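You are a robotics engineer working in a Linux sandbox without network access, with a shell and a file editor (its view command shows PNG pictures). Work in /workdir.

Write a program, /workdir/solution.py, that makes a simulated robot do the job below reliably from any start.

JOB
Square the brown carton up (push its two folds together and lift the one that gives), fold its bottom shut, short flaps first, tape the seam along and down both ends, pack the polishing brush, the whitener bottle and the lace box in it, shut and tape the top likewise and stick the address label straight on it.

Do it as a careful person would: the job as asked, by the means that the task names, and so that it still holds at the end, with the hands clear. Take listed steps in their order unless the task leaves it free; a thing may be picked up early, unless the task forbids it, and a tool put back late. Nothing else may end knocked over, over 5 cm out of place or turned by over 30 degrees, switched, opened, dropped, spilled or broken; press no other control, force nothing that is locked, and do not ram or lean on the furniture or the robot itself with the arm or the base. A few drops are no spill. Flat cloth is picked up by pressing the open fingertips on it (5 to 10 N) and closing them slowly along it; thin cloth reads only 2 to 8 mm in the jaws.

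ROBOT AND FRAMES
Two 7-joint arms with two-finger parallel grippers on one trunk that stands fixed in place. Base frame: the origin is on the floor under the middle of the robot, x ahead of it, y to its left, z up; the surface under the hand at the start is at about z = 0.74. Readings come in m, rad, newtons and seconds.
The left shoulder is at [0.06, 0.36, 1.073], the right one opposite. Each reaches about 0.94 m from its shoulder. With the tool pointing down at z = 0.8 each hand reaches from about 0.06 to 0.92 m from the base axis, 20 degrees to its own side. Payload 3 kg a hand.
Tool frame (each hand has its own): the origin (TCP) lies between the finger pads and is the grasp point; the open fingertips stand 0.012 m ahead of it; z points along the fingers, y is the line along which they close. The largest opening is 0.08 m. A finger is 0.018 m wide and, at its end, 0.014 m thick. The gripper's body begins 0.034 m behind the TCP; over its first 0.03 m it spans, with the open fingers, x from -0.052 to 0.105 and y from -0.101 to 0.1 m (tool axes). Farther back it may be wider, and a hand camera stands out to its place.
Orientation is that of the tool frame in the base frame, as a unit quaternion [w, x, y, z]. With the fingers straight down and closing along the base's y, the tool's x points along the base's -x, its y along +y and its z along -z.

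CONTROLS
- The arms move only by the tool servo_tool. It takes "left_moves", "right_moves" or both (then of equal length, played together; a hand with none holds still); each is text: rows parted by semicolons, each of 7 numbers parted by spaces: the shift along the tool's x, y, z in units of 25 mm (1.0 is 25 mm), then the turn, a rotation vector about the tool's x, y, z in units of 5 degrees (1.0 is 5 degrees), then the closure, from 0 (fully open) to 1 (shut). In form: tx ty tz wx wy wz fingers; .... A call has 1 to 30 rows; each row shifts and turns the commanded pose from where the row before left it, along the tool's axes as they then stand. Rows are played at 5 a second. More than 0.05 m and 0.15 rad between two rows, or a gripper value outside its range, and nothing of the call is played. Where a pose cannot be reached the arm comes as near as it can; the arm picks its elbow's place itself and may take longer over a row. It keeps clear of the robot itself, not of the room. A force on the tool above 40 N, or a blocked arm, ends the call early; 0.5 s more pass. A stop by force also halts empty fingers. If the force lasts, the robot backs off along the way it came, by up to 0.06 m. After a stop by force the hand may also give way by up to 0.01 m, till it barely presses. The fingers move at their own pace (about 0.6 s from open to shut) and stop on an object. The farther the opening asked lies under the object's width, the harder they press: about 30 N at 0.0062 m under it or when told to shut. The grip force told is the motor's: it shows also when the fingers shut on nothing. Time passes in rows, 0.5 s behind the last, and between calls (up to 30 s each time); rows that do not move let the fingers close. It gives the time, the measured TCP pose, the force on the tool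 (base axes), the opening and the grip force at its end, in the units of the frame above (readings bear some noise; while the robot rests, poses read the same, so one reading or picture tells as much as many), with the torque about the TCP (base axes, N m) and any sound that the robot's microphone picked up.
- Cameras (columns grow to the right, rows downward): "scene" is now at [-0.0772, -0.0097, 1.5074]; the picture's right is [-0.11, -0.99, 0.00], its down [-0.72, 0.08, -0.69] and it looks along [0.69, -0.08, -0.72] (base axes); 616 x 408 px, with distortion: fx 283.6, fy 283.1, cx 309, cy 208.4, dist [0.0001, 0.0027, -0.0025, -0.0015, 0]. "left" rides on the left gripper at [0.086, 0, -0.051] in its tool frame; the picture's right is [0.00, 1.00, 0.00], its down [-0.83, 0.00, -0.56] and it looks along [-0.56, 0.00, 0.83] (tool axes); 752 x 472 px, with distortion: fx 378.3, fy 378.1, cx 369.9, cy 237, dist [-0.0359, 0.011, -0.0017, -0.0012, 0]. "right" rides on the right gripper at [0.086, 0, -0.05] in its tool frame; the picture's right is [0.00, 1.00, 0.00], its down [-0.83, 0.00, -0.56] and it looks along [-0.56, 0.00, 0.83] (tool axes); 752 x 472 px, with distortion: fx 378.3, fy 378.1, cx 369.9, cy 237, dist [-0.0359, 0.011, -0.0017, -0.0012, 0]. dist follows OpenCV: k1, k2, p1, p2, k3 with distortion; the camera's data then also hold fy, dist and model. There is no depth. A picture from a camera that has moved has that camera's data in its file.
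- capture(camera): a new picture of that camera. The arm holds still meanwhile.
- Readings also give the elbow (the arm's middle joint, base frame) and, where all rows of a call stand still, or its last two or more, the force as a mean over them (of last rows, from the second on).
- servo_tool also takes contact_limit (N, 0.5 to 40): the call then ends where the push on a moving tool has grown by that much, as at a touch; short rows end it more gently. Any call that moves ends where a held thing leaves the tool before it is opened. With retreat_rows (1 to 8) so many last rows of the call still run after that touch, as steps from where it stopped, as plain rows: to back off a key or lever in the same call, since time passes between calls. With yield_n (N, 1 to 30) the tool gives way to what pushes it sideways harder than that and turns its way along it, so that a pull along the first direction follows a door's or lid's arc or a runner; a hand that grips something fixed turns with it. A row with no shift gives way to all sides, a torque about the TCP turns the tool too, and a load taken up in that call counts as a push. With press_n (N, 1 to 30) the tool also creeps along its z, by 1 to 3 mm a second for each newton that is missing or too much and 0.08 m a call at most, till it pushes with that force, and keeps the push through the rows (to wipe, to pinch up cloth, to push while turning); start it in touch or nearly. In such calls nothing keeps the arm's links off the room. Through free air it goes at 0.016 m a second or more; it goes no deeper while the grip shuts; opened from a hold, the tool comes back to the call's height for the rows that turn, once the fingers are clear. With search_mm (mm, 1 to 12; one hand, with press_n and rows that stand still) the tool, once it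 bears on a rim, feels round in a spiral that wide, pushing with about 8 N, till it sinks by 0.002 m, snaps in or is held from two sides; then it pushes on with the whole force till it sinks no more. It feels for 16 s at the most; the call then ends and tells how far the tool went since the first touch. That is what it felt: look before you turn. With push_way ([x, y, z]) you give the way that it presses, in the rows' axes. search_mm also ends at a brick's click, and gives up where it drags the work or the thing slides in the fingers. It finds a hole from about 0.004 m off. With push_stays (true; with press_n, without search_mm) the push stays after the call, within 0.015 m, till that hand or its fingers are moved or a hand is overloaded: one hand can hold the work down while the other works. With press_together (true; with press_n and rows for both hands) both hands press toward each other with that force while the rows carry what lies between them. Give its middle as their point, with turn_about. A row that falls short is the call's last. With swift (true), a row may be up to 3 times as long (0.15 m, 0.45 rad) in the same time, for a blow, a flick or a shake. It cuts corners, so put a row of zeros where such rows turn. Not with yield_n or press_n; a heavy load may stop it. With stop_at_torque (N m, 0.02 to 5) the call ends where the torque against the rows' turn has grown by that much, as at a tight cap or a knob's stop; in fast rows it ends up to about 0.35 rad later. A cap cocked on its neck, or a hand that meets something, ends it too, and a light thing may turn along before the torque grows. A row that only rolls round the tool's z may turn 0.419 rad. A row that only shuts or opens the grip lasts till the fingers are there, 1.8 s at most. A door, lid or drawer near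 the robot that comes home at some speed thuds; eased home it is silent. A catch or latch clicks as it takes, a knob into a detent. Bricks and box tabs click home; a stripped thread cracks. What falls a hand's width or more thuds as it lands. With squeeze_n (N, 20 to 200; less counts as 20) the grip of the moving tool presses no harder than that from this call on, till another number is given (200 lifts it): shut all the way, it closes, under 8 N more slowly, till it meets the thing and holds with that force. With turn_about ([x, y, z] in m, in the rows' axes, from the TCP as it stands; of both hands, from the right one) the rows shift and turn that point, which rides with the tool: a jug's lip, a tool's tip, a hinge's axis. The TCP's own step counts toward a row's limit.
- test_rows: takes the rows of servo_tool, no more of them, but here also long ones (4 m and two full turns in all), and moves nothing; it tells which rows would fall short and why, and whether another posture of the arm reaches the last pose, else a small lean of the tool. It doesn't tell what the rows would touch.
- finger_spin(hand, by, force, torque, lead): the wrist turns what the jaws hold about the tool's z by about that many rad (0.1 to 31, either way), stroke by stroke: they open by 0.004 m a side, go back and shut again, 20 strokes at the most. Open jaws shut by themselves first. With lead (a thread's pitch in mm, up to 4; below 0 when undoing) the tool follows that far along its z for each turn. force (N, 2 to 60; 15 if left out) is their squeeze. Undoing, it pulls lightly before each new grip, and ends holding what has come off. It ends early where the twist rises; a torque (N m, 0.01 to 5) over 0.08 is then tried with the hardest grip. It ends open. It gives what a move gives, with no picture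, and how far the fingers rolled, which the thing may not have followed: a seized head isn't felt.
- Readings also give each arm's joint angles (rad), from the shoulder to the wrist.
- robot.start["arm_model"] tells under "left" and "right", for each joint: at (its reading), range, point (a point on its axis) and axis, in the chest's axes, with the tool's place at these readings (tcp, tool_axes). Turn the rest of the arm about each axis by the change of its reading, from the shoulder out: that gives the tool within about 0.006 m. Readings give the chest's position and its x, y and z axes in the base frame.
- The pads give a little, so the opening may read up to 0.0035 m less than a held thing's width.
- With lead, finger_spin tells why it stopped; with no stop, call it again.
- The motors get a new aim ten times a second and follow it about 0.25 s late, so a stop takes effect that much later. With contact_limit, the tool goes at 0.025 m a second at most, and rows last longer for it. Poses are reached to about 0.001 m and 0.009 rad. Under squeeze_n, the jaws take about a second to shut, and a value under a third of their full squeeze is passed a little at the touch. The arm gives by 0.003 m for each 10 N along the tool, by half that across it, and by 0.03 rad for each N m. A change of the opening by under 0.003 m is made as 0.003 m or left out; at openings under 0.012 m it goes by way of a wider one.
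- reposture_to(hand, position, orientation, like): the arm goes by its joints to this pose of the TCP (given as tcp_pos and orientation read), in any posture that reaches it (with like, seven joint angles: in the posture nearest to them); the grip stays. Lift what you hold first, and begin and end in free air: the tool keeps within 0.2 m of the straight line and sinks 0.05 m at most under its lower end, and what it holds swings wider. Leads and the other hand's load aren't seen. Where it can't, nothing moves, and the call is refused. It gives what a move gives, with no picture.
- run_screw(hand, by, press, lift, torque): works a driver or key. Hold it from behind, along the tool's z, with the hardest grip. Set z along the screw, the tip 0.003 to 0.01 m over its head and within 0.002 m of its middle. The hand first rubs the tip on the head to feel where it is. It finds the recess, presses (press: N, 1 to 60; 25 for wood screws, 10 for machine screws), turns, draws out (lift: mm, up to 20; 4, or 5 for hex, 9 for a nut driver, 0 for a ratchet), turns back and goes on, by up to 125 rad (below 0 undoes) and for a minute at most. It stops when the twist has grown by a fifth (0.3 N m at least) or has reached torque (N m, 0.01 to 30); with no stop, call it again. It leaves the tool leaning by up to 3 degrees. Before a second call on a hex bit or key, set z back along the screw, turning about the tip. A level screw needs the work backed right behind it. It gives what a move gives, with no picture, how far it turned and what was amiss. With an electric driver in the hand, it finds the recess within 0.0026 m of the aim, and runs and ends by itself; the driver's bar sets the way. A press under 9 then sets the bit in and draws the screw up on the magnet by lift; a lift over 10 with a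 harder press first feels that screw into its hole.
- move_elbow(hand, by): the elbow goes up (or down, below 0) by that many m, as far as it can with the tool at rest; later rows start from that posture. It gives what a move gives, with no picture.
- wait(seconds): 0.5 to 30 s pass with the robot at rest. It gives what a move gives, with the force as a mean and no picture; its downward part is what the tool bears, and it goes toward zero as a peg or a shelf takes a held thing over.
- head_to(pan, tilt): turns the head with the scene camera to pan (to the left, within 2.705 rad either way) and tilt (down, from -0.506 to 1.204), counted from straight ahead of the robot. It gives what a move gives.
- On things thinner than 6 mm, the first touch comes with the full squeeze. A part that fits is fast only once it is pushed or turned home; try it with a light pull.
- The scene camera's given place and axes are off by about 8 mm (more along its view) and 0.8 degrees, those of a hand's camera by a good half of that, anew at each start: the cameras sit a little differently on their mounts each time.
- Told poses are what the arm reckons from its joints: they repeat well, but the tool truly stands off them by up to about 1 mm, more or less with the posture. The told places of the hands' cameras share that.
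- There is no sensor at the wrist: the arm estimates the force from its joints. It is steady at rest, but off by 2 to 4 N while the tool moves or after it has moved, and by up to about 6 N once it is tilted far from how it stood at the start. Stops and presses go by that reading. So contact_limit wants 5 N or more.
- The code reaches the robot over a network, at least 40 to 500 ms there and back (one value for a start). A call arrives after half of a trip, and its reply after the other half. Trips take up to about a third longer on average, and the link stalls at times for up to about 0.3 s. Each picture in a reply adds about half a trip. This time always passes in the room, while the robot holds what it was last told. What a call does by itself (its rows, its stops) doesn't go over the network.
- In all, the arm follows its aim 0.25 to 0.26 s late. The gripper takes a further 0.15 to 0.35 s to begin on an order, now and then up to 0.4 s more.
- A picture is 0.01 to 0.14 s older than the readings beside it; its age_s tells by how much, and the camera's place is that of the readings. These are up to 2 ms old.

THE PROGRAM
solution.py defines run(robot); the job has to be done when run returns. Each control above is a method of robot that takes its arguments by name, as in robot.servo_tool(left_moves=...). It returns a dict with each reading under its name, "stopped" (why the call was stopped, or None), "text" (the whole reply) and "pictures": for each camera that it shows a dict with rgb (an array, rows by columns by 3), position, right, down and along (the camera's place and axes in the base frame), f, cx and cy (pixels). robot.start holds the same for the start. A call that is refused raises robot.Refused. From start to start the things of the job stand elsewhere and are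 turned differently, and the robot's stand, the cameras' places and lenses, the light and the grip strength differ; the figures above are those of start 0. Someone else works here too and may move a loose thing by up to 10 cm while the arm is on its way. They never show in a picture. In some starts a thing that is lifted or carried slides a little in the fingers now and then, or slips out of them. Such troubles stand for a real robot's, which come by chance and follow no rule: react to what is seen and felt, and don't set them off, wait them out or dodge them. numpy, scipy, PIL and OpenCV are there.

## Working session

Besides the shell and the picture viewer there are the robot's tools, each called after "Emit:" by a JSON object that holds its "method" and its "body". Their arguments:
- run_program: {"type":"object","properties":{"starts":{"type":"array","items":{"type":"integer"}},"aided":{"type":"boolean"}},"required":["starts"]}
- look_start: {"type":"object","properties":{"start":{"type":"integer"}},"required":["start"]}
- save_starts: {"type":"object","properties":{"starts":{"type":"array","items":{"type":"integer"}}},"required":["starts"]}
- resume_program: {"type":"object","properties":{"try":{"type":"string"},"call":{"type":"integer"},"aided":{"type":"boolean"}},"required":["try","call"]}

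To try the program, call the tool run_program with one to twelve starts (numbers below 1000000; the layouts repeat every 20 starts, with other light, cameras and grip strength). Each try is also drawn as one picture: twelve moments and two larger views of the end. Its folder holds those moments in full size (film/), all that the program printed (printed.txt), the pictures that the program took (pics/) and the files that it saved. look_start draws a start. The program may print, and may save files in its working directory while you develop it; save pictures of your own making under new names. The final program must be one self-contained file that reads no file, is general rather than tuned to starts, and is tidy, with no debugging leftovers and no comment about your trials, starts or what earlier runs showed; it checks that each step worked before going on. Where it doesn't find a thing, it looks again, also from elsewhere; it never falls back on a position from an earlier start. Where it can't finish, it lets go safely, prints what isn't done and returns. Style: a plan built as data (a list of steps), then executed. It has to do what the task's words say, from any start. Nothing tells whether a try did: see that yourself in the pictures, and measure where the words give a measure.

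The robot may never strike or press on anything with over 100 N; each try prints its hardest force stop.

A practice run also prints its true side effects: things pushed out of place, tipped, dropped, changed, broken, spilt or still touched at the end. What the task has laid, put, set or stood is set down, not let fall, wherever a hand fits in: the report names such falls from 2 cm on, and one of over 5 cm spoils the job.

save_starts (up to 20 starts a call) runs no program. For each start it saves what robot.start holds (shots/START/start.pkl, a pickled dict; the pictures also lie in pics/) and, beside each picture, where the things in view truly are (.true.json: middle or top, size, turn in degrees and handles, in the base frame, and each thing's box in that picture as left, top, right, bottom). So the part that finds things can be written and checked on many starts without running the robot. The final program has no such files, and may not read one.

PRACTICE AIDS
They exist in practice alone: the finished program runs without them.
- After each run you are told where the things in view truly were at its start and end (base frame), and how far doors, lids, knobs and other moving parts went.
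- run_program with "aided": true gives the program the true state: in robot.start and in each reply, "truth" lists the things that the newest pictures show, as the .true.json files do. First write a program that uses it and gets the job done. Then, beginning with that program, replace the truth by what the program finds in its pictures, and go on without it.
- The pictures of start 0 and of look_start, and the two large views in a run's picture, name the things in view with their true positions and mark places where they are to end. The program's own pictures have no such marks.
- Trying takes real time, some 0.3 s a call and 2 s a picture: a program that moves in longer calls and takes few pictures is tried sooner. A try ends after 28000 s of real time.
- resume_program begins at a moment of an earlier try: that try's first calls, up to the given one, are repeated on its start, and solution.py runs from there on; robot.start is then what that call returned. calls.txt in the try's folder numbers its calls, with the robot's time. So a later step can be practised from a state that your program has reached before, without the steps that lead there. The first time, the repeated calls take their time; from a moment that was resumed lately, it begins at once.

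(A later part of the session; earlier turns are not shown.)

View /workdir/my/m.png

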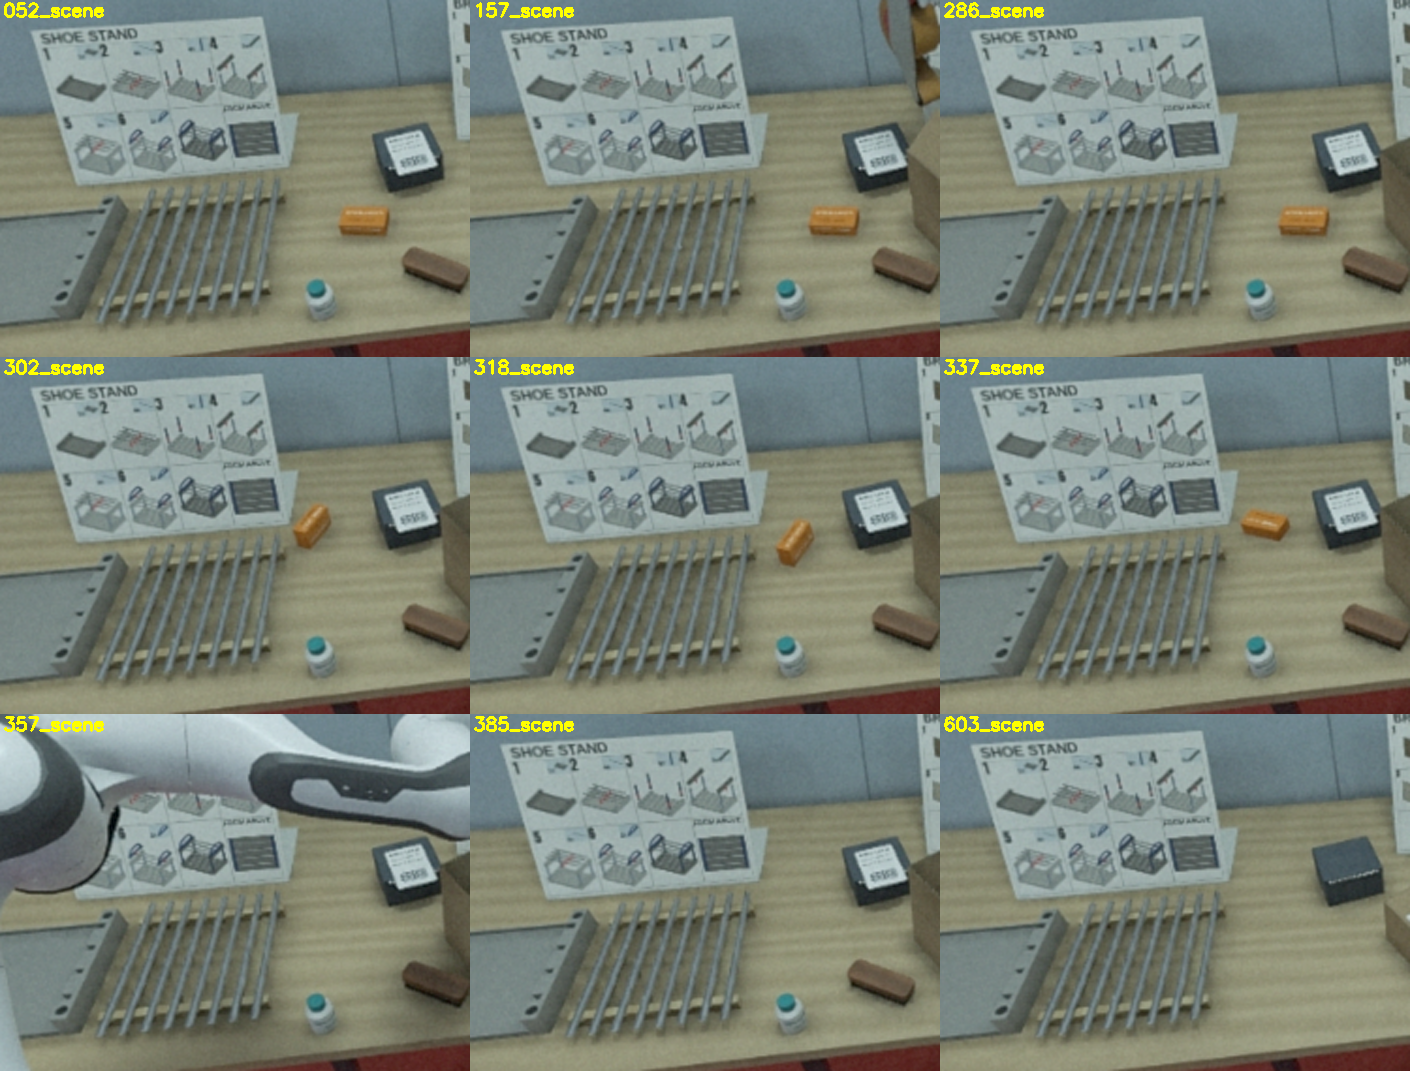

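```bash
cd /workdir && python3 - <<'E'
for d,a,b in (('runs/095_start182',290,660),):
    calls=open(d+'/calls.txt').read().splitlines()
    print(' | '.join(' '.join(l.split()[:2]+l.split()[3:]).replace('servo_tool','s').replace('reposture_to','r').replace('capture','CAP').replace('test_rows','t') for l in calls if a<float(l.split()[1])<b))
E
ls runs/095_start182/pics | grep png | tr '\n' ' '; cat parts/74_shut.py
```

```text
133 293.1 wait | 134 295.6 s | 135 297.5 r | 136 299.4 r | 137 302.1 r | 138 304.8 r | 139 305.0 CAP | 140 310.8 r | 141 312.4 r | 142 314.2 r | 143 314.4 t | 144 316.5 s | 145 316.7 CAP | 146 319.4 s | 147 323.3 s | 148 329.0 wait | 149 331.5 s | 150 335.2 r | 151 337.7 r | 152 339.3 r | 153 339.5 CAP | 154 345.2 r | 155 345.4 t | 156 347.2 s | 157 347.4 CAP | 158 348.6 CAP | 159 350.6 s | 160 353.7 s | 161 356.4 s | 162 358.6 s | 163 360.6 r | 164 363.1 r | 165 365.7 r | 166 367.1 r | 167 369.5 r | 168 369.7 t | 169 369.9 CAP | 170 372.6 s | 171 374.4 r | 172 377.1 r | 173 379.1 r | 174 379.2 t | 175 380.3 s | 176 383.8 s | 177 386.6 s | 178 388.1 s | 179 389.4 s | 180 390.5 s | 181 391.6 s | 182 392.6 s | 183 393.7 s | 184 394.8 s | 185 395.9 s | 186 396.9 s | 187 398.0 s | 188 399.1 s | 189 400.2 s | 190 401.3 s | 191 402.4 s | 192 403.4 s | 193 404.5 s | 194 405.6 s | 195 410.1 s | 196 411.6 s | 197 413.0 s | 198 414.5 s | 199 416.0 s | 200 419.3 s | 201 421.0 s | 202 423.1 r | 203 426.0 r | 204 427.6 r | 205 433.7 s | 206 436.9 s | 207 439.4 r | 208 441.2 r | 209 441.4 t | 210 442.5 s | 211 444.6 s | 212 450.6 s | 213 451.9 s | 214 453.2 s | 215 454.3 s | 216 455.4 s | 217 456.4 s | 218 457.5 s | 219 458.6 s | 220 462.7 s | 221 465.4 s | 222 467.6 s | 223 470.1 r | 224 472.3 r | 225 475.0 r | 226 477.6 r | 227 479.5 r | 228 481.3 r | 229 481.4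 t | 230 483.3 s | 231 484.6 s | 232 486.0 s | 233 488.1 s | 234 489.8 wait | 235 491.3 r | 236 491.4 t | 237 493.1 s | 238 494.4 s | 239 495.8 s | 240 497.9 s | 241 499.6 wait | 242 504.2 r | 243 507.9 r | 244 508.1 t | 245 509.8 s | 246 511.1 s | 247 512.5 s | 248 514.6 s | 249 516.3 wait | 250 518.4 r | 251 520.6 r | 252 522.6 r | 253 524.9 r | 254 525.8 s | 255 527.5 wait | 256 530.3 r | 257 533.2 r | 258 533.4 CAP | 259 534.5 CAP | 260 537.8 r | 261 538.0 CAP | 262 542.5 r | 263 542.6 CAP | 264 545.2 r | 265 547.9 r | 266 549.8 r | 267 549.9 CAP | 268 555.2 r | 269 558.0 r | 270 559.9 r | 271 561.5 r | 272 561.6 t | 273 564.5 s | 274 564.6 CAP | 275 569.6 s | 276 571.9 s | 277 575.1 s | 278 576.6 s | 279 577.7 s | 280 580.1 r | 281 582.6 r | 282 585.1 r | 283 585.3 CAP | 284 590.1 r | 285 592.5 r | 286 594.9 r | 287 597.3 r | 288 597.5 t | 289 599.7 s | 290 599.9 CAP | 291 603.2 s | 292 605.5 s | 293 608.4 s | 294 615.0 s | 295 616.1 s | 296 618.4 s | 297 620.5 s | 298 622.2 s | 299 624.0 s | 300 626.1 r | 301 628.6 r | 302 631.0 r | 303 633.4 r | 304 633.5 CAP | 305 650.4 r | 306 650.6 t | 307 652.1 s | 308 652.2 CAP | 309 656.6 s | 310 658.7 s
000_left.png 000_right.png 000_scene.png 005_scene.png 011_left.png 013_left.png 016_left.png 022_right.png 025_right.png 027_right.png 030_scene.png 038_scene.png 049_scene.png 056_scene.png 073_scene.png 080_scene.png 092_scene.png 099_scene.png 111_scene.png 119_scene.png 132_scene.png 139_scene.png 149_scene.png 157_scene.png 168_scene.png 174_scene.png 183_scene.png 187_scene.png 188_right.png 200_scene.png 295_scene.png 296_scene.png 298_right.png 300_right.png 304_left.png 312_scene.png 321_scene.png 328_scene.png 343_scene.png 347_scene.png 354_scene.png 359_scene.png 373_scene.png 377_scene.png 378_left.png 389_scene.png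 398_scene.png 403_scene.png 418_scene.png 426_scene.png 427_right.png 437_scene.png 444_scene.png 449_scene.png 450_left.png 460_scene.png 468_scene.png 474_scene.png 484_scene.png 490_scene.png 498_scene.png 503_scene.png 504_right.png 517_scene.png 579_scene.png 581_right.png 585_left.png 594_scene.png 606_scene.png 620_scene.png 621_scene.png 622_scene.png 623_scene.png 628_scene.png 642_scene.png 643_scene.png 

MAKESHIFT = 0.26


def folding_plan(bench, carton, ways, each):
    return bench.choose(for_both(ways, carton), [carton.body()], each=each // 3, close=[carton.block()])


def fold_short_flaps(bench):
    hands, carton = bench.hands, bench.carton
    if max(carton.flaps[::2]) > FOLDED:
        return
    tracks = bench.begin(folding_plan(bench, carton, short_flap_ways, THOROUGH))
    bench.expect(*(carton._replace(flaps=(carton.flaps[0], a, carton.flaps[2], b))
                   for a, b in itertools.product((96, 78, 0), repeat=2)))
    hands.play(tracks, 1, 2, step=0.025)
    hands.play(tracks, 2, 7, step=0.01)
    hands.play(tracks, 7, 9, step=0.004)
    hands.wait(8)
    if max(hands.pose(hand).p[2] - hands.aim[hand].p[2] for hand in HANDS) > 0.005:
        raise Trouble("something is in the way of a short flap")
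    hands.play(tracks, 9, step=0.025)
    if min(bench.locate().flaps[1::2]) < 60:
        raise Trouble("the short flaps do not stay down")


def fold_long_flaps(bench):
    hands, carton = bench.hands, bench.carton
    if min(carton.flaps[::2]) > FOLDED:
        return
    tracks = bench.begin(folding_plan(bench, carton, long_flap_ways, THOROUGH))
    bench.expect(*(carton._replace(flaps=(angle, 90, angle, 90)) for angle in (48, 38, 58, 18)))
    hands.play(tracks, 1, 3, step=0.02)
    hands.play(tracks, 3, 8, step=0.008)
    hands.wait(5)
    hands.play(tracks, 8, step=0.02)
    if min(bench.locate().flaps[::2]) <= FOLDED:
        raise Trouble("the long flaps do not stay folded")


def tape_plan(bench, carton, each, to_beat=0):
    """The merit, the gun's way, and the other hand's ways to hold the carton ahead of the gun and behind it."""
    shut, blocks = carton._replace(flaps=SHUT), bench.blocks(GUN)
    pickings = bench.pickings(GUN, "right", carton)
    guns = [choice for grip in GRIPS[GUN] if any(picking.way.note is grip for picking in pickings)
            for choice in bench.planner.rate("right", tape_ways(shut, grip), blocks, [shut.block()], load_of(GUN, grip), each)]
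    holds, best = {}, (to_beat, None)
    for gun in varied(sorted(guns, key=lambda choice: -choice.merit), 8):
        way, (centres, radii) = gun.way.side, gun.balls
        rated = [(gun.merit, gun)]
        for phase, ways in ((slice(HANDOVER + 1), holding_ways), (slice(RESUME, None), steadying_ways)):
            if min(merit for merit, _ in rated) > best[0]:
                if (way, ways) not in holds:
                    holds[way, ways] = bench.planner.rate("left", ways(shut, way), blocks, [shut.block()], each=each // 8 + 1)
                rated.append(beside(holds[way, ways], centres[phase], radii))
        merits, choices = zip(*rated)
        if min(merits) > best[0]:
            best = min(merits), choices
    return best if best[1] else (0, None)


def shutting_merit(bench, carton, to_beat, each):
    """A place that suits the taping as well as the folding saves a move in between."""
    merit = tape_plan(bench, carton, each, to_beat)[0]
    if min(carton.flaps[::2]) <= FOLDED:
        merit = max(merit, MAKESHIFT)
        for ways in (short_flap_ways, long_flap_ways):
            if merit > to_beat:
                merit = min(merit, folding_plan(bench, carton, ways, each)[0])
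    return merit


def work_places(bench):
    """Free places for the standing carton, those first that mostly suit both arms: ahead, aslant and wholly on the table."""
    places = [bench.carton._replace(x=bench.edge + x, y=y, yaw=bench.carton.yaw + wrap(yaw - bench.carton.yaw, 180), shear=90)
              for x in np.arange(0.105, 0.32, 0.025) for y in np.arange(-0.4, 0.05, 0.04) for yaw in range(0, 180, 10)]
    places.sort(key=lambda c: math.hypot(c.x - 0.5, c.y + 0.18) + 0.003 * abs(wrap(c.yaw - 25, 180))
                + 0.15 * (c.overhang(bench.edge) > 0.01))
    return (c for c in places if c.overhang(bench.edge) < 0.04 and c.room(bench.blocks()) > 0.02)


def carrying_plan(bench, carton, place, each):
    """The carton is drawn by its short flaps while they stand, by one alone once it cannot shear, else by two corners."""
    steps = 2 + round(math.dist(carton[1:3], place[1:3]) / 0.06 + abs(place.yaw - carton.yaw) / 20)
    path = [carton, *glide(carton, place, steps)]
    if min(c.room(bench.blocks()) for c in path[1:]) < 0.012:
        return 0, None
    if max(carton.flaps) > 15:
        return bench.choose(for_both(caging_ways, path), each=each)
    ways = for_both(pinching_ways, path)
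    if carton.stance == UPRIGHT:
        return bench.choose_either(ways["left"], bulk=[carton.body()], each=each)
    return bench.choose(ways, bulk=[carton.body()], each=each)


def carrying_stops(bench, place, each):
    """The merit and the stops for bringing the carton to a place, with a new hold half way where one does not last."""
    carton, midway = bench.carton, glide(bench.carton, place, 2)[0]
    direct = carrying_plan(bench, carton, place, each)[0]
    if direct > 0.3:
        return direct, [place]
    halves = 0.3 * min(carrying_plan(bench, *leg, each)[0] for leg in ((carton, midway), (midway, place)))
    return (halves, [midway, place]) if halves > direct else (direct, [place])


def make_room(merit_of, wanted, bench):
    """Brings the standing carton to where the arms can do the coming work on it."""
    def rate(each, place, to_beat):
        merit = merit_of(bench, place, to_beat, each)
        return min(merit, 2 * carrying_stops(bench, place, each // 5)[0]) if merit > to_beat else 0

    for attempt, enough in enumerate((wanted, min(wanted, 0.3), 0.2, 0.1, 0.1)):
        here = merit_of(bench, bench.carton, 0, THOROUGH)
        if here > enough:
            return
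        merit, place = best_of(work_places(bench), partial(rate, min(20 + 20 * attempt, THOROUGH)))
        if merit > 1.2 * here:
            for stop in carrying_stops(bench, place, THOROUGH)[1]:
                carry(bench, carrying_plan(bench, bench.carton, stop, THOROUGH), stop)
        elif here > 0.1:
            return
        elif attempt and not give_way(bench):
            break
    raise Trouble("there is no place to work on the carton")


def press_down(bench, choice, depth):
    """The left hand comes down on the carton's top while the right one stays where it is."""
    hands = bench.hands
    hands.grip({"left": choice.way.poses[0].gap})
    hover, near, *down = bench.take_up((choice.merit, {"left": choice}), busy="right")["left"]
    hands.move("left", near, step=0.02)
    hands.move("left", *down, shifted(down[-1], -depth * Z), step=0.005, hold=1)
    if not 0.0015 - depth < hands.pose("left").p[2] - down[-1].p[2] < 0.006:
        raise Trouble("the left hand does not rest on shut flaps")
    return hover


def roll_on_wall(hands, poses, grip, inward):
    """Leads the roller against a wall till the tape is heard to take, then along the wall.

    A gun that turns in weak fingers spreads them. It then has to be led ever deeper, and its roller sinks.
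    """
    reach = poses[0].R @ grip.axes.T @ (ROLLER - grip.point)
    lever = cross(reach, -inward)
    hands.move("right", shifted(poses[0], -0.021 * inward), step=0.004, hold=1)
    free, gap, taken = hands.torque("right"), hands.gap("right"), False
    for depth in np.arange(-0.015, 0.02, 0.002):
        hands.move("right", shifted(poses[0], depth * inward), step=0.003, hold=1)
        push, turned = (hands.torque("right") - free) @ lever / (lever @ lever), (hands.gap("right") - gap) / 0.017
        taken = taken or hands.heard("rip")
        if (push > WALL_PUSH or turned > 0.03) if taken else (push > 1.3 * WALL_PUSH or turned > 0.14):
            break
    depths = depth + 0.001 + np.linspace(0.002, 0.01, len(poses)) * (turned > 0.025)
    sunk = turned * cross(reach, unit(lever))[2]
    hands.move("right", *(shifted(pose, depth * inward + sunk * Z) for pose, depth in zip(poses, depths)), step=0.005, hold=1)


def made_up_for(tracks, grip, offset):
    """The tracks for a gun whose roller sits off its place in the hand, by an offset in the gun's axes."""
    return {"right": [shifted(pose, -pose.R @ grip.axes.T @ offset) for pose in tracks["right"]]}


def tape_seam(bench):
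    """In weak fingers the gun droops sideways and gives at the walls. After a miss it is led a little to one side."""
    hands, carton = bench.hands, bench.carton
    if carton.shut and tape_is_whole(bench):
        return
    merit, choices = tape_plan(bench, carton, THOROUGH)
    if not choices:
        raise Trouble("the tape gun cannot be led over the carton")
    gun, ahead, behind = choices
    grip, travel = gun.way.note, gun.way.side * carton.along
    take(bench, "right", GUN, [c for c in bench.pickings(GUN, "right", carton) if c.way.note is grip], FIRM)
    droop = np.interp(hands.squeeze("right"), (18, 27), (0.012, 0)) + (0, -0.006, 0.006)[bench.tape_misses % 3]
    tracks = made_up_for(bench.take_up((merit, {"right": gun})), grip, -droop * Z)
    bench.recheck()
    hover = press_down(bench, ahead, 0.01)
    bench.expect(carton._replace(shear=90, flaps=SHUT))
    for _ in range(2):
        hands.play(tracks, 0, 2, step=0.02)
        roll_on_wall(hands, tracks["right"][2:4], grip, travel)
        if hands.heard("rip"):
            break
    tracks = made_up_for(tracks, grip, (hands.feel_down("right", tracks["right"][4], 0.016, 0.02) - TOP_GIVE) * X)
    hands.play(tracks, 4, HANDOVER + 1, step=0.008, swing=0.05)
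    hands.move("left", hover, step=0.02)
    hands.park(bench.everything(), busy="right")
    hands.play(tracks, HANDOVER + 1, RESUME + 1, step=0.008, swing=0.05)
    hover = press_down(bench, behind, 0.013)
    hands.play(tracks, RESUME + 1, -5, step=0.008, swing=0.05)
    roll_on_wall(hands, tracks["right"][-5:-2], grip, -travel)
    hands.play(tracks, -2, step=0.02)
    hands.move("left", hover, step=0.02)
    put_back(bench, "right")
    if not (bench.locate().shut and tape_is_whole(bench)):
        bench.tape_misses += 1
        raise Trouble("the tape does not hold the seam")


def tape_is_whole(bench):
    """Looks with a hand's camera whether each half of the seam and its end are redder than the card on both sides."""
    carton, deepest = bench.carton, 0.045 if bench.tape_misses < 3 else 0.03
    for way in (1, -1):
        rated = bench.choose_either(inspecting_ways(carton, way), bulk=[carton.block()])
        view = bench.view(*bench.take_up(rated))
        seam = [carton.at(way * along, 0, CARD) for along in np.arange(0, 0.115, 0.01)]
        wall = [carton.at(way * (LENGTH / 2 + CARD), 0, -down) for down in np.arange(0.01, deepest, 0.008)]
        points = np.array(seam + wall)[:, None] + np.outer((0, -0.05, 0.05), carton.across)
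        redness = view.sample(view.redness, view.project(points))
        if (view.shows(points).all(1) & (redness @ (1, -0.5, -0.5) < 0.06)).any():
            return False
    return True


def return_gun(bench):
    """Brings the tape gun back to where it lay before it slipped."""
    if GUN in bench.homes and np.linalg.norm((posed(ROLLER, bench.things[GUN]) - posed(ROLLER, bench.homes[GUN]))) > 0.02:
        take(bench, "right", GUN, bench.pickings(GUN, "right", bench.carton), FIRM)
        put_back(bench, "right")


def turning_plan(bench, carton, each):
    """The merit and the choices for rolling the carton over between the hands, where it stands."""
    best = (0, None)
    for wall, hand in itertools.product(range(4), HANDS):
        out = heading(carton.yaw + 90 * wall)
        thick, radius = (WIDTH, 0.17) if wall % 2 else (LENGTH, 0.145)
        swept = upright_block(carton.middle, bearing(out), thick, 2 * radius, 0.99 - radius, 0.99 + radius)
        if out[1] * (1 if hand == "left" else -1) > -0.3 and clearance(points_of(swept), 0.0, bench.blocks()) > 0.005:
            ways = {hand: rolling_ways(carton, out), OTHER[hand]: backing_ways(carton, -out)}
            best = max(best, bench.choose(ways, bulk=[carton.block(), swept], each=each), key=lambda rated: rated[0])
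    return best


def turning_merit(bench, carton, to_beat, each):
    return 1 if carton.stance == UPRIGHT else turning_plan(bench, carton, each // 2)[0]


def turn_over(bench):
    hands, carton = bench.hands, bench.carton
    if carton.stance == UPRIGHT:
        return
    tracks = bench.begin(turning_plan(bench, carton, THOROUGH))
    lengthwise = abs((tracks["left"][1].p - tracks["right"][1].p) @ carton.along) > WIDTH
    bench.expect(Carton(UPRIGHT, carton.x, carton.y, carton.yaw + 180 * lengthwise))
    hands.play(tracks, 1, 2, step=0.02)
    hands.play(tracks, 2, 3, step=0.004, hold=2)
    hands.play(tracks, 3, 5, step=0.015, hold=1)
    hands.play(tracks, 5, 11, swing=0.11)
    hands.play(tracks, 11, 12, step=0.02)
    hands.play(tracks, 12, 13, step=0.004, hold=1)
    hands.play(tracks, 13, 14, step=0.005)
    hands.play(tracks, 14, step=0.02)
    if bench.locate().stance != UPRIGHT:
        raise Trouble("the carton was not turned over")
```

View /workdir/runs/095_start182/film.png

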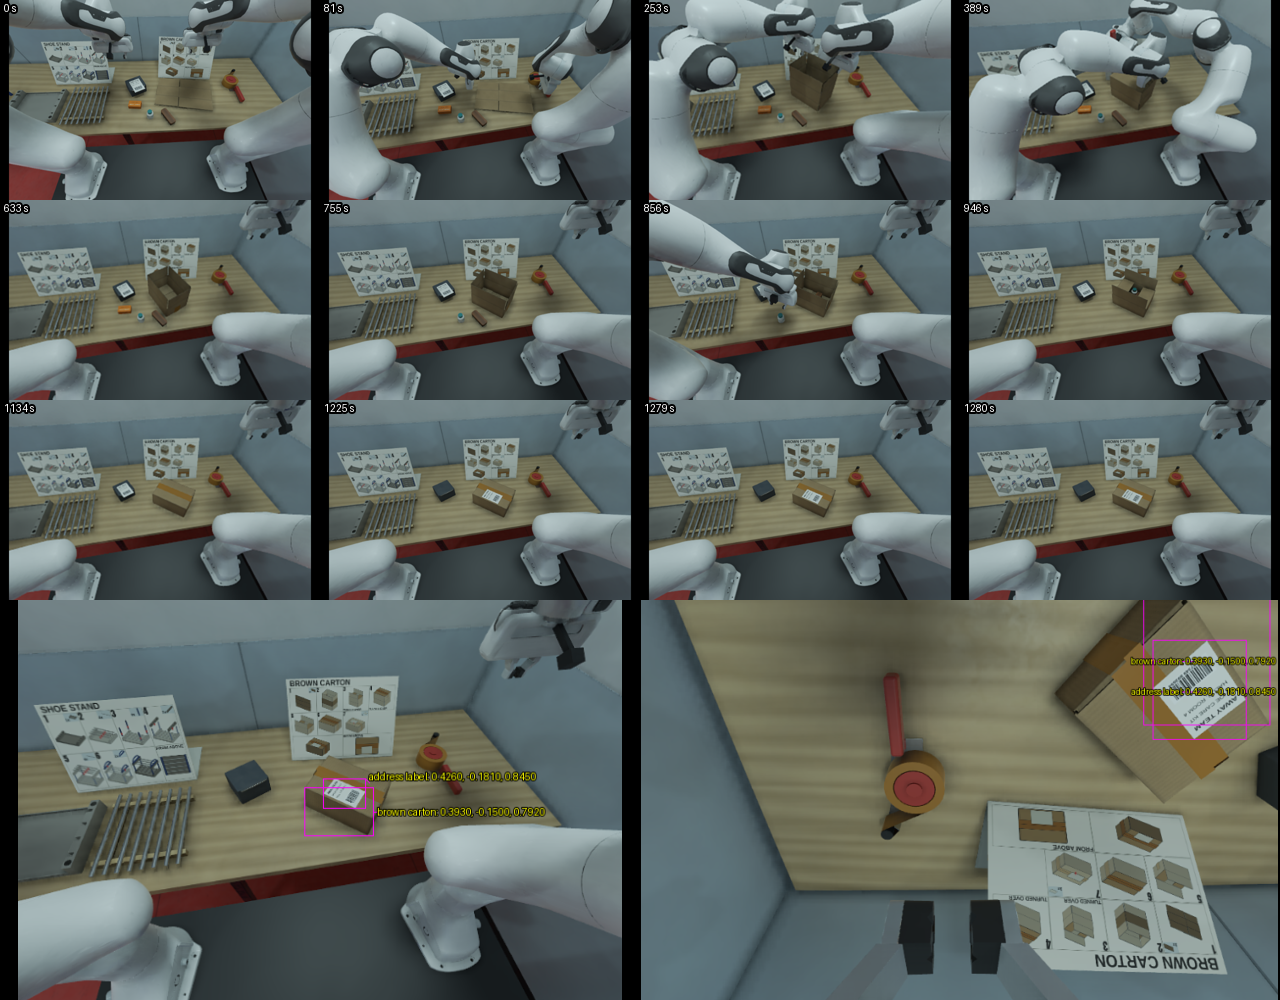

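```bash
cd /workdir && cat parts/40_hands.py
```

```text
# ---------------------------------------------------------------- moving

class Hands:
    """Drives both arms and keeps track of what they were told."""

    def __init__(self, robot):
        self.robot = robot
        self.planner = Planner(robot.start)
        self.now = robot.start
        self.aim = {h: self.pose(h) for h in HANDS}
        self.load = {h: NO_LOAD for h in HANDS}
        self.trail = []

    def pose(self, hand):
        w, x, y, z = self.now[hand + "_orientation"]
        return Pose(np.array(self.now[hand + "_tcp_pos"]), Rotation.from_quat([x, y, z, w]).as_matrix(),
                    self.now[hand + "_finger_gap"])

    def posture(self, hand):
        return np.array(self.now[hand + "_joint angles"])

    def force(self, hand):
        return np.array(self.now[hand + "_contact_force"])

    def torque(self, hand):
        return np.array(self.now[hand + "_torque"])

    def squeeze(self, hand):
        return self.now[hand + "_grasp_force"]

    def gap(self, hand):
        return self.now[hand + "_finger_gap"]

    def heard(self, sound):
        return any(line.startswith("heard") and sound in line for line in self.now["text"].split("\n"))

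    def wait(self, seconds):
        self.now = self.robot.wait(seconds=seconds)

    def follow(self, tracks, step=0.04, swing=0.13, hold=0, **options):
        """Takes the hands through their poses together. Tells whether a touch ended it early."""
        rows = {h: [self.aim[h]] for h in tracks}
        for goals in zip(*tracks.values()):
            legs = {h: (rows[h][-1], goal, Rotation.from_matrix(rows[h][-1].R.T @ goal.R).as_rotvec())
                    for h, goal in zip(tracks, goals)}
            count = max(math.ceil(max(np.linalg.norm(b.p - a.p) / step, np.linalg.norm(w) / swing, 0.5) - 1e-6)
                        for a, b, w in legs.values())
            for h, (a, b, w) in legs.items():
                rows[h] += [Pose(a.p + (b.p - a.p) * k, a.R @ Rotation.from_rotvec(w * k).as_matrix(), b.gap)
                            for k in np.arange(1, count + 1) / count]
        for h in rows:
            rows[h] += [rows[h][-1]] * hold
        for first in range(0, len(next(iter(rows.values()))) - 1, 30):
            part = {h: rows[h][first:first + 31] for h in rows}
            self.now = self.robot.servo_tool(**{h + "_moves": self.text(part[h]) for h in part}, **options)
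            short = "out of reach" in self.now["text"]
            passed = [{**self.aim, **dict(zip(part, poses))} for poses in zip(*part.values())]
            if short or self.now["stopped"]:
                del passed[2 + np.argmin([sum(math.dist(aims[h].p, self.pose(h).p) for h in part) for aims in passed[1:]]):]
                passed[-1].update({h: self.pose(h)._replace(gap=passed[-1][h].gap) for h in part})
            self.trail += passed[:-1]
            self.aim = passed[-1]
            if "contact_limit" in options and "changed by" in (self.now["stopped"] or ""):
                return True
            if short or self.now["stopped"]:
                self.fail({h: self.posture(h) for h in part},
                          self.now["stopped"] or next(line for line in self.now["text"].split("\n") if "out of reach" in line))
        return False

    def fail(self, postures, why):
        """Gives a move up, and has the planner prefer other postures from now on."""
        for hand, posture in postures.items():
            self.planner.shunned[hand].append(posture)
        raise Trouble(why)

    @staticmethod
    def text(poses):
        rows = []
        for a, b in zip(poses, poses[1:]):
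            spin = Rotation.from_matrix(a.R.T @ b.R).as_rotvec(degrees=True) / 5
            closure = min(1.0, max(0.0, 1 - b.gap / OPEN))
            rows.append(" ".join(f"{v:.5f}" for v in (*(a.R.T @ (b.p - a.p) / 0.025), *spin, closure)))
        return ";".join(rows)

    def play(self, tracks, first, last=None, **options):
        return self.follow({h: poses[first:last] for h, poses in tracks.items()}, **options)

    def move(self, hand, *poses, **options):
        return self.follow({hand: poses}, **options)

    def shift(self, hand, by, gap=None, **options):
        return self.move(hand, shifted(self.aim[hand], by, gap), **options)

    def grip(self, gaps, hold=3, **options):
        self.follow({h: [self.aim[h]._replace(gap=gap)] for h, gap in gaps.items()}, hold=hold, **options)

    def back_out(self, holding):
        """Goes back to free air along the way that the hands came, less its loops; those that hold something stay shut."""
        trail, way = self.trail, [self.aim]
        while trail:
            k = next((k for k, aims in enumerate(trail) if all(alike(aims[h], way[-1][h]) for h in HANDS)), len(trail) - 1)
            if any(trail[k][h].gap > way[-1][h].gap + 0.015 for h in HANDS):
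                way += 4 * [{h: way[-1][h]._replace(gap=trail[k][h].gap) for h in HANDS}]
            trail, way = trail[:k], way + [trail[k]]
        try:
            self.follow({h: [aims[h]._replace(gap=0.0) if h in holding else aims[h] for aims in way] for h in HANDS})
        except Trouble:
            self.grip({h: 0.0 if h in holding else min(self.gap(h) + 0.02, OPEN) for h in HANDS})
            self.follow({h: [shifted(self.aim[h], 0.07 * Z)] for h in HANDS}, step=0.01)
        finally:
            self.trail = []

    def alight(self, poses):
        """Comes down on something hard, so slowly at last that it does not knock."""
        self.follow({h: [shifted(pose, 0.02 * Z)] for h, pose in poses.items()}, step=0.02)
        self.follow({h: [shifted(pose, 0.007 * Z)] for h, pose in poses.items()}, step=0.005)
        self.follow({h: [pose] for h, pose in poses.items()}, step=0.0012, hold=1)

    def feel_down(self, hand, pose, above, below):
        """Lowers the hand until it bears on something near a pose. Gives the height of the first touch over that pose."""
        self.move(hand, shifted(pose, above * Z), step=0.01, hold=1)
        free = self.force(hand)[2]
        while self.force(hand)[2] < free + 6:
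            if self.aim[hand].p[2] < pose.p[2] - below:
                raise Trouble(f"the {hand} hand felt nothing")
            self.shift(hand, -0.003 * Z, step=0.001, hold=1)
        return self.aim[hand].p[2] + (self.force(hand)[2] - free) / STIFFNESS - pose.p[2]

    def balls(self, hand, q):
        """Balls that cover an arm, its hand and its load in postures q (n x 7)."""
        arm = self.planner.arms[hand]
        _, _, p, R = arm.forward(q)
        own = hand_balls(p, R, np.full(len(q), max(self.gap(hand), self.aim[hand].gap)), self.load[hand])
        links = arm.balls(q)
        return own, (np.concatenate([links[0], own[0]], 1), np.concatenate([links[1], own[1]]))

    def all_balls(self):
        sets = [self.planner.arms["left"].bases]
        for h in HANDS:
            centres, radii = self.balls(h, self.posture(h)[None])[1]
            sets.append((centres[0], radii))
        return [np.concatenate(column) for column in zip(*sets)]

    def rooms(self, hand, q, other, blocks):
        """For postures (n x 7), the clearance from the robot itself, from the other arm and from each block."""
        own, whole = self.balls(hand, q)
        return np.column_stack([self.planner.arms[hand].room(q, own, []),
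                                between(*whole, *self.balls(OTHER[hand], other[None])[1]) - 0.01,
                                *(clearance(*whole, [block]) for block in (TRUNK, *blocks))])

    def route(self, hand, begin, end, other, blocks):
        """Postures to pass through so that the arm gets from begin to end clear of everything, or None."""
        if np.abs(end - begin).max() < 0.02:
            return [end]
        ends = np.array([begin, end])
        tight = self.rooms(hand, ends, other, blocks)
        if tight[1].min() < -0.0105:
            return None

        def free(a, b, samples=22):
            line = (a[..., None, :] + (b - a)[..., None, :] * np.linspace(0, 1, samples)[:, None]).reshape(-1, 7)
            away = np.linalg.norm((line[:, None] - ends)[..., :6], axis=2)
            needed = np.minimum((tight - 0.004 + 0.015 * away[..., None]).min(1), 0.03)
            return (self.rooms(hand, line, other, blocks) > needed).reshape(-1, samples * tight.shape[1]).all(1)

        path = [begin, end] if free(begin, end)[0] else self.planner.connect(hand, begin, end, free)
        stops = [0]
        while path and stops[-1] < len(path) - 1:
            beyond = free(path[stops[-1]], np.array(path[stops[-1] + 1:]))
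            stops.append(stops[-1] + 1 + np.flatnonzero(beyond).max(initial=0))
        return path and [path[k] for k in stops[1:]]

    def swing(self, hand, end, pose=None, halvings=1):
        """Goes to a posture by the joints, in legs short enough to stay on the checked line. Tells whether it could."""
        begin = self.posture(hand)
        _, _, p, R = self.planner.arms[hand].forward(np.linspace(begin, end, 9))
        far = np.abs((end - begin) * vec(1, 1, 1, 1, 0.7, 0.7, 0.4)).max()
        if far < 0.01 and not pose:
            return True
        if far < 1 and p[:, 2].min() > p[::8, 2].min() - 0.03 and np.linalg.norm(p[4] - p[::8].mean(0)) < 0.12:
            p, R, _ = pose or (p[-1], R[-1], None)
            x, y, z, w = Rotation.from_matrix(R).as_quat()
            try:
                self.now = self.robot.reposture_to(hand=hand, position=p.tolist(), orientation=[w, x, y, z], like=end.tolist())
            except self.robot.Refused:
                halvings -= 1
            else:
                self.aim[hand] = (self.pose(hand) if self.now["stopped"] else Pose(p, R, 0))._replace(gap=self.aim[hand].gap)
                if self.now["stopped"]:
                    self.fail({hand: end}, self.now["stopped"])
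                return np.abs(self.posture(hand) - end).max() < 0.25
        return halvings >= 0 and self.swing(hand, (begin + end) / 2, None, halvings) and self.swing(hand, end, pose, halvings)

    def parkings(self, hand):
        """Postures high up on the arm's own side: the usual one, one farther out and one drawn in."""
        arm = self.planner.arms[hand]
        p = np.array([(0.4, 0.52, 1.22), (0.38, 0.66, 1.26), (0.3, 0.48, 1.35)]) * (1, -arm.inward, 1)
        return arm.solve(np.tile(vec(0, -0.2, 0, 2.0, 0, 1.2, 0), (3, 1)), p, tool_axes(-Z, -X), 12)[0]

    def parked_balls(self, hand):
        centres, radii = self.balls(hand, self.parkings(hand)[:1])[1]
        return centres, radii + 0.015

    def moves_to(self, choices, blocks, busy):
        """Postures that take the arms, one at a time, to where their choices begin. One without parks, unless it is busy."""
        stations = [np.array([self.posture(h)] if h == busy else
                             [self.posture(h), *self.parkings(h), *(choices[h].postures[:1] if h in choices else ())])
                    for h in HANDS]
        goal = tuple(len(own) - 1 if h in choices or h == busy else 1 for h, own in zip(HANDS, stations))

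        def effort(a, b):
            return sum(1 + np.linalg.norm(own[i] - own[j]) for own, i, j in zip(stations, a, b) if i != j)

        queue, moves = [(0, 0, (0, 0), (0, 0), 0)], {}
        while queue and goal not in moves:
            _, spent, before, state, k = heapq.heappop(queue)
            if state in moves:
                continue
            route = self.route(HANDS[k], stations[k][before[k]], stations[k][state[k]], stations[1 - k][state[1 - k]],
                               [FLOOR, *blocks]) if moves else []
            if route is not None:
                moves[state] = moves.get(before, []) + [(HANDS[k], q) for q in route]
                for k, own in enumerate(stations):
                    for after in ((*state[:k], i, *state[k + 1:]) for i in range(1, len(own))):
                        far = spent + effort(state, after)
                        heapq.heappush(queue, (far + effort(after, goal), far, state, after, k))
        return moves.get(goal)

    def rehearse(self, tracks):
        """Asks the robot whether it can follow the tracks, before they are begun."""
        if any(len(poses) > 1 for poses in tracks.values()):
            verdict = self.robot.test_rows(**{h + "_moves": self.text(poses) for h, poses in tracks.items()})["text"]
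            if "every row is in reach" not in verdict:
                self.fail({h: self.posture(h) for h in tracks}, verdict)

    def take_up(self, choices, blocks, busy=None):
        def pose_at(hand, q):
            return choices[hand].way.poses[0] if hand in choices and (q == choices[hand].postures[0]).all() else None

        self.trail = []
        for _ in range(4):
            moves = self.moves_to(choices, blocks, busy)
            if moves and all(self.swing(hand, q, pose_at(hand, q)) for hand, q in moves):
                return self.rehearse({h: [self.aim[h], *choice.way.poses[1:31]] for h, choice in choices.items()})
        self.fail({h: choice.postures[0] for h, choice in choices.items()}, "the arms found no free way")

    def park(self, blocks, busy=None):
        self.take_up({}, blocks, busy)
```

```bash
cd /workdir && cat parts/80_plan.py && sed -n 1,400p parts/60_bench.py
```

```text
# ---------------------------------------------------------------- the plan

ROOMY, WORKABLE, TRIES = 0.8, 0.2, 10

PLAN = [
    ("find the things", [survey]),
    ("square the carton up", [slide_clear, open_carton, stand_up, true_up]),
    ("fold the bottom shut", [partial(need, GUN), partial(make_room, shutting_merit, ROOMY), fold_short_flaps, fold_long_flaps]),
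    ("tape the bottom", [partial(need, GUN), partial(make_room, shutting_merit, WORKABLE), tape_seam]),
    ("turn the carton over", [partial(make_room, turning_merit, ROOMY), turn_over]),
    ("pack the lace box", [partial(need, BOX), partial(make_room, packing_merit, ROOMY), partial(pack, BOX)]),
    ("pack the polishing brush", [partial(need, BRUSH), partial(make_room, packing_merit, WORKABLE), partial(pack, BRUSH)]),
    ("pack the whitener bottle", [partial(need, BOTTLE), partial(make_room, packing_merit, WORKABLE), partial(pack, BOTTLE)]),
    ("fold the top shut", [partial(make_room, shutting_merit, WORKABLE), fold_short_flaps, fold_long_flaps]),
    ("tape the top", [partial(need, GUN), partial(make_room, shutting_merit, WORKABLE), tape_seam]),
    ("lay the label on", [partial(need, LABEL), partial(make_room, labelling_merit, 2 * WORKABLE), peel_label, lay_label]),
    ("press the label down", [press_label]),
    ("put the tape gun back", [partial(need, GUN), return_gun]),
]


def let_go(bench):
    """After a mishap: draws the hands back, sets down what they hold and looks at everything anew."""
    hands = bench.hands
    stopped_at = {hand: hands.pose(hand).p for hand in HANDS}
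    hands.back_out(bench.held)
    hands.wait(1)
    bench.rated = {}
    for hand, (name, _, pose) in list(bench.held.items()):
        if hands.gap(hand) < (0.0001 if name == LABEL else 0.01):
            print(f"The {name} has slipped out of the {hand} hand.")
            del bench.held[hand]
            bench.lost[name], hands.load[hand] = stopped_at[hand], NO_LOAD
            if name == GUN:
                bench.homes.setdefault(name, pose)
        elif name != LABEL:
            put_back(bench, hand)
    if bench.carton:
        bench.locate()
        for name in list(bench.lost):
            find_again(bench, name)
    for name, set_right in 3 * [(FALLEN, stand_bottle_up), (ON_EDGE, lay_gun_flat), (GUN, tow_gun)]:
        if name in bench.things:
            set_right(bench)


def carry_out(bench, text, acts):
    """Does one step of the plan, letting go and beginning it again after a mishap. Tells whether it is done."""
    bench.planner.shunned = {h: [] for h in HANDS}
    for attempt in range(TRIES + 1):
        try:
            if attempt:
                let_go(bench)
            if attempt < TRIES:
                for act in acts:
                    bench.hands.trail = []
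                    act(bench)
                return True
        except (Trouble, bench.robot.Refused) as trouble:
            print(f"Trouble while trying to {text}: {trouble}")
    return False


def run(robot):
    bench = Bench(robot)
    for done, (text, acts) in enumerate(PLAN):
        if not carry_out(bench, text, acts):
            print("Not done: " + "; ".join(text for text, _ in PLAN[done:]))
            return
    print("The carton is packed, taped and labelled.")

# ---------------------------------------------------------------- what is known of the workplace

def blocks_of(name, pose):
    """Blocks that cover a thing where it stands."""
    def block(x, y, yaw, length, width, height):
        return upright_block(posed(vec(x, y, 0), pose), pose[2] + yaw, length, width, TABLE, TABLE + height)

    if name == GUN:
        return ([block(0.036, 0.011, yaw, 0.104, 0.06, 0.058) for yaw in (0, 60, 120)]
                + [block(-0.088, -0.017, 0, 0.135, 0.035, 0.048), block(0.115, -0.03, -30, 0.09, 0.04, 0.058)])
    if name == LEAFLET:
        axes = turn(Z, pose[2]) @ turn(Y, 19)
        return [Block(posed(TABLE * Z, pose) + axes @ vec(0.074, 0, 0.15), axes, vec(0.08, 0.215, 0.16))]
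    return [block(*{BOX: (0, 0, 0, 0.085, 0.048, 0.03), BRUSH: (0, 0, 0, 0.12, 0.042, 0.038),
                    BOTTLE: (0, 0, 0, 0.04, 0.04, 0.071), FALLEN: (0, 0, 0, 0.071, 0.042, 0.042),
                    LABEL: (0.014, 0, 0, 0.142, 0.12, 0.076), ON_EDGE: (0, 0, 0, 0.31, 0.062, 0.112)}[name])]


def looking_ways(target, gap):
    """The hand's camera circles over a point."""
    ways = []
    for first in range(0, 360, 45):
        poses = []
        for azimuth in range(first, first + 151, 30):
            R = tool_axes(leaning(heading(azimuth), -17), heading(azimuth))
            poses.append(placed(target - 0.34 * leaning(heading(azimuth), 17), R, CAMERA, gap))
        ways.append(Way(poses))
    return ways


def for_both(ways, *arguments):
    return {hand: ways(*arguments, hand) for hand in HANDS}


class Bench:
    """The robot's knowledge of the table and what is on it, and the means to keep that up to date."""

    def __init__(self, robot):
        self.robot = robot
        self.hands = Hands(robot)
        self.planner = self.hands.planner
        self.mounts = {camera: np.zeros(6) for camera in ("scene", *HANDS)}
        self.table, self.fixed, self.leaflets = None, [], {}
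        self.carton, self.maybe = None, []
        self.things, self.held, self.rated = {}, {}, {}
        self.lost, self.homes, self.found_again = {}, {}, {}
        self.tape_misses = 0

    @property
    def edge(self):
        return self.table.centre[0] - self.table.half[0]

    def blocks(self, *without):
        """Everything that is not to be touched."""
        return self.fixed + [block for name, pose in self.things.items() if name not in without
                             for block in blocks_of(name, pose)]

    def everything(self):
        return self.blocks() + ([self.carton.block()] if self.carton else [])

    # looking

    def view(self, camera="scene"):
        return View(self.robot.capture(camera=camera)["pictures"][camera], self.mounts[camera], self.hands.all_balls())

    def free(self, view):
        """Where a picture shows the table's top, hidden neither by the arms nor by the carton."""
        floor = view.on_level(view.rays, TABLE)
        free = (view.arm_depth > 2) & (np.abs(floor - self.table.centre)[..., :2] < self.table.half[:2] - 0.004).all(2)
        if self.carton and self.carton.shear > 10:
            free &= ~grown(shape_of(view, view.project(self.carton.panels())), 2)
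        return free

    def kind(self, name):
        return self.found_again.get(name, KINDS[name])

    def sight(self, view, name, near=None, seen=0.7, kind=None):
        """The best sighting of a thing, or None. The fallen bottle's ends are told apart by its cap."""
        for s in sightings(view, kind or self.kind(name), self.free(view)):
            apart = clearance(vec(*s.pose[:2], TABLE + 0.02)[None], 0.0, self.blocks(name)) > 0
            if s.match > 0.66 and s.seen > seen and apart and (near is None or math.dist(s.pose[:2], near[:2]) < 0.16):
                for pose in (s.pose, s.pose + 180 * Z):
                    if name != FALLEN or teal(*view.sample(view.colour, view.project(posed(FALLEN_CAP[None], pose)))[0]):
                        return s._replace(pose=pose)
        return None

    def note_room(self, view):
        """Walls behind and to the right of the table, cupboards behind the robot, and the leaflets."""
        self.table = table_top(view)
        right = self.table.centre[1] - self.table.half[1]
        self.fixed = [upright_block((self.edge + 1.2, 0), 0, 1, 4, 0, 2.5),
                      upright_block((0.5, right - 0.52), 0, 4, 1, 0, 2.5),
                      upright_block((self.edge - 0.96, right - 0.05), 0, 1, 1, 0, 2.5)]
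        for s in sightings(view, KINDS[LEAFLET], self.free(view)):
            if s.match > 0.73 and s.seen > 0.15 and s.pose[0] > self.edge + 0.3 and abs(s.pose[2]) < 40:
                self.leaflets[bool(s.pose[1] > 0.15)] = s.pose
        self.fixed += [block for pose in self.leaflets.values() for block in blocks_of(LEAFLET, pose)]

    def aim_head(self, pan=0.0, tilt=0.0):
        self.hands.now = self.robot.head_to(pan=math.atan2(-0.1, self.edge + 0.3) + pan,
                                            tilt=math.atan2(0.7, self.edge + 0.28) + tilt)

    def review(self, view):
        """Notes the new places of things that the picture no longer shows at their old ones, and names them."""
        moved = []
        for name, pose in self.things.items():
            s = self.sight(view, name, pose, seen=0.6)
            if s and math.dist(s.pose[:2], pose[:2]) > 0.012:
                if s.match > agreement(view, self.kind(name), pose, s.patch, self.free(view))[0] + 0.1:
                    self.things[name] = s.pose
                    moved.append(name)
        return moved

    def look_down(self, target, slant):
        """A hand camera's view from above a point, or None."""
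        rated = self.choose_either(gazing_ways(target, slant), bulk=[self.carton.block()])
        return rated[1] and self.view(*self.take_up(rated))

    def fit_carton(self, view, guesses, reach):
        fits = [refine_carton(view, guess) for guess in search_carton(view, guesses, reach)]
        return max(fits, key=lambda fit: fit[1], default=(None, 0))

    def expect(self, likeliest, *others):
        """Notes the states that the next move may leave the carton in."""
        self.maybe = [likeliest, self.carton, *others]
        self.carton = likeliest

    def locate(self):
        """Clears the view and finds the carton and the loose things anew."""
        self.hands.park(self.everything())
        view = self.view()
        carton, score = self.fit_carton(view, self.maybe, 0.035)
        if score < 0.8:
            turned = [c._replace(yaw=c.yaw + yaw) for c in self.maybe for yaw in range(-24, 25, 6)]
            carton, score = max((carton, score), self.fit_carton(view, turned, 0.12), key=lambda fit: fit[1])
        if score < 0.65:
            raise Trouble("the carton is not to be made out")
        self.carton, self.maybe = carton, [carton]
        self.review(view)
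        return carton

    def recheck(self):
        """Makes sure that nothing was moved while the arms were on their way."""
        view = self.view()
        shifts = np.array([(x, y, 0) for x in np.arange(-0.11, 0.111, 0.005) for y in np.arange(-0.11, 0.111, 0.005)])
        scores = carton_scores(view, self.carton, shifts)
        here = scores[np.linalg.norm(shifts, axis=1) < 0.008].max()
        moved = self.review(view) + ["carton"] * bool(scores.max() > max(here + 0.1, 0.6))
        if moved:
            raise Trouble("moved meanwhile: " + ", ".join(moved))

    # reaching

    def choose(self, ways, bulk=(), without=(), each=12, close=(), load=None):
        """The merit and the best choice for each hand that has ways; another hand is taken as parked."""
        rated = {}
        for h in ways:
            rated[h] = self.planner.rate(h, ways[h], self.blocks(*without), bulk, load or self.hands.load[h], each, close)
            if not rated[h]:
                return 0, None
        if len(rated) == 2:
            return self.planner.pair(rated["left"], rated["right"])
        merit, choice = beside(rated[h], *self.hands.parked_balls(OTHER[h]))
        return merit, choice and {h: choice}

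    def choose_either(self, ways, **options):
        return max((self.choose({h: ways}, **options) for h in HANDS), key=lambda rated: rated[0])

    def pickings(self, name, hand, carton, moved=0 * X):
        """The good choices with which a hand can pick a thing up beside the carton, the best first."""
        key = (name, hand, repr(self.things), repr(moved))
        if key not in self.rated:
            ways = fetching_ways(self.things[name] + moved, GRIPS[name])
            choices = self.planner.rate(hand, ways, self.blocks(name), each=THOROUGH)
            self.rated[key] = varied([choice for choice in choices if choice.merit > 0.4], 40)
        block = carton.block()
        return [choice for choice in self.rated[key] if clearance(*choice.balls, [block]).min() > 0.008]

    def take_up(self, rated, busy=None):
        """Brings the hands to the beginnings of their chosen ways. Gives the ways' poses."""
        if not rated[1]:
            raise Trouble("the arms cannot reach there")
        self.hands.take_up(rated[1], self.everything(), busy)
        return {h: choice.way.poses for h, choice in rated[1].items()}

    def begin(self, rated):
        """Takes up the chosen ways, sets the fingers and looks once more."""
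        tracks = self.take_up(rated)
        self.hands.play(tracks, 0, 1, hold=2)
        self.recheck()
        return tracks
```

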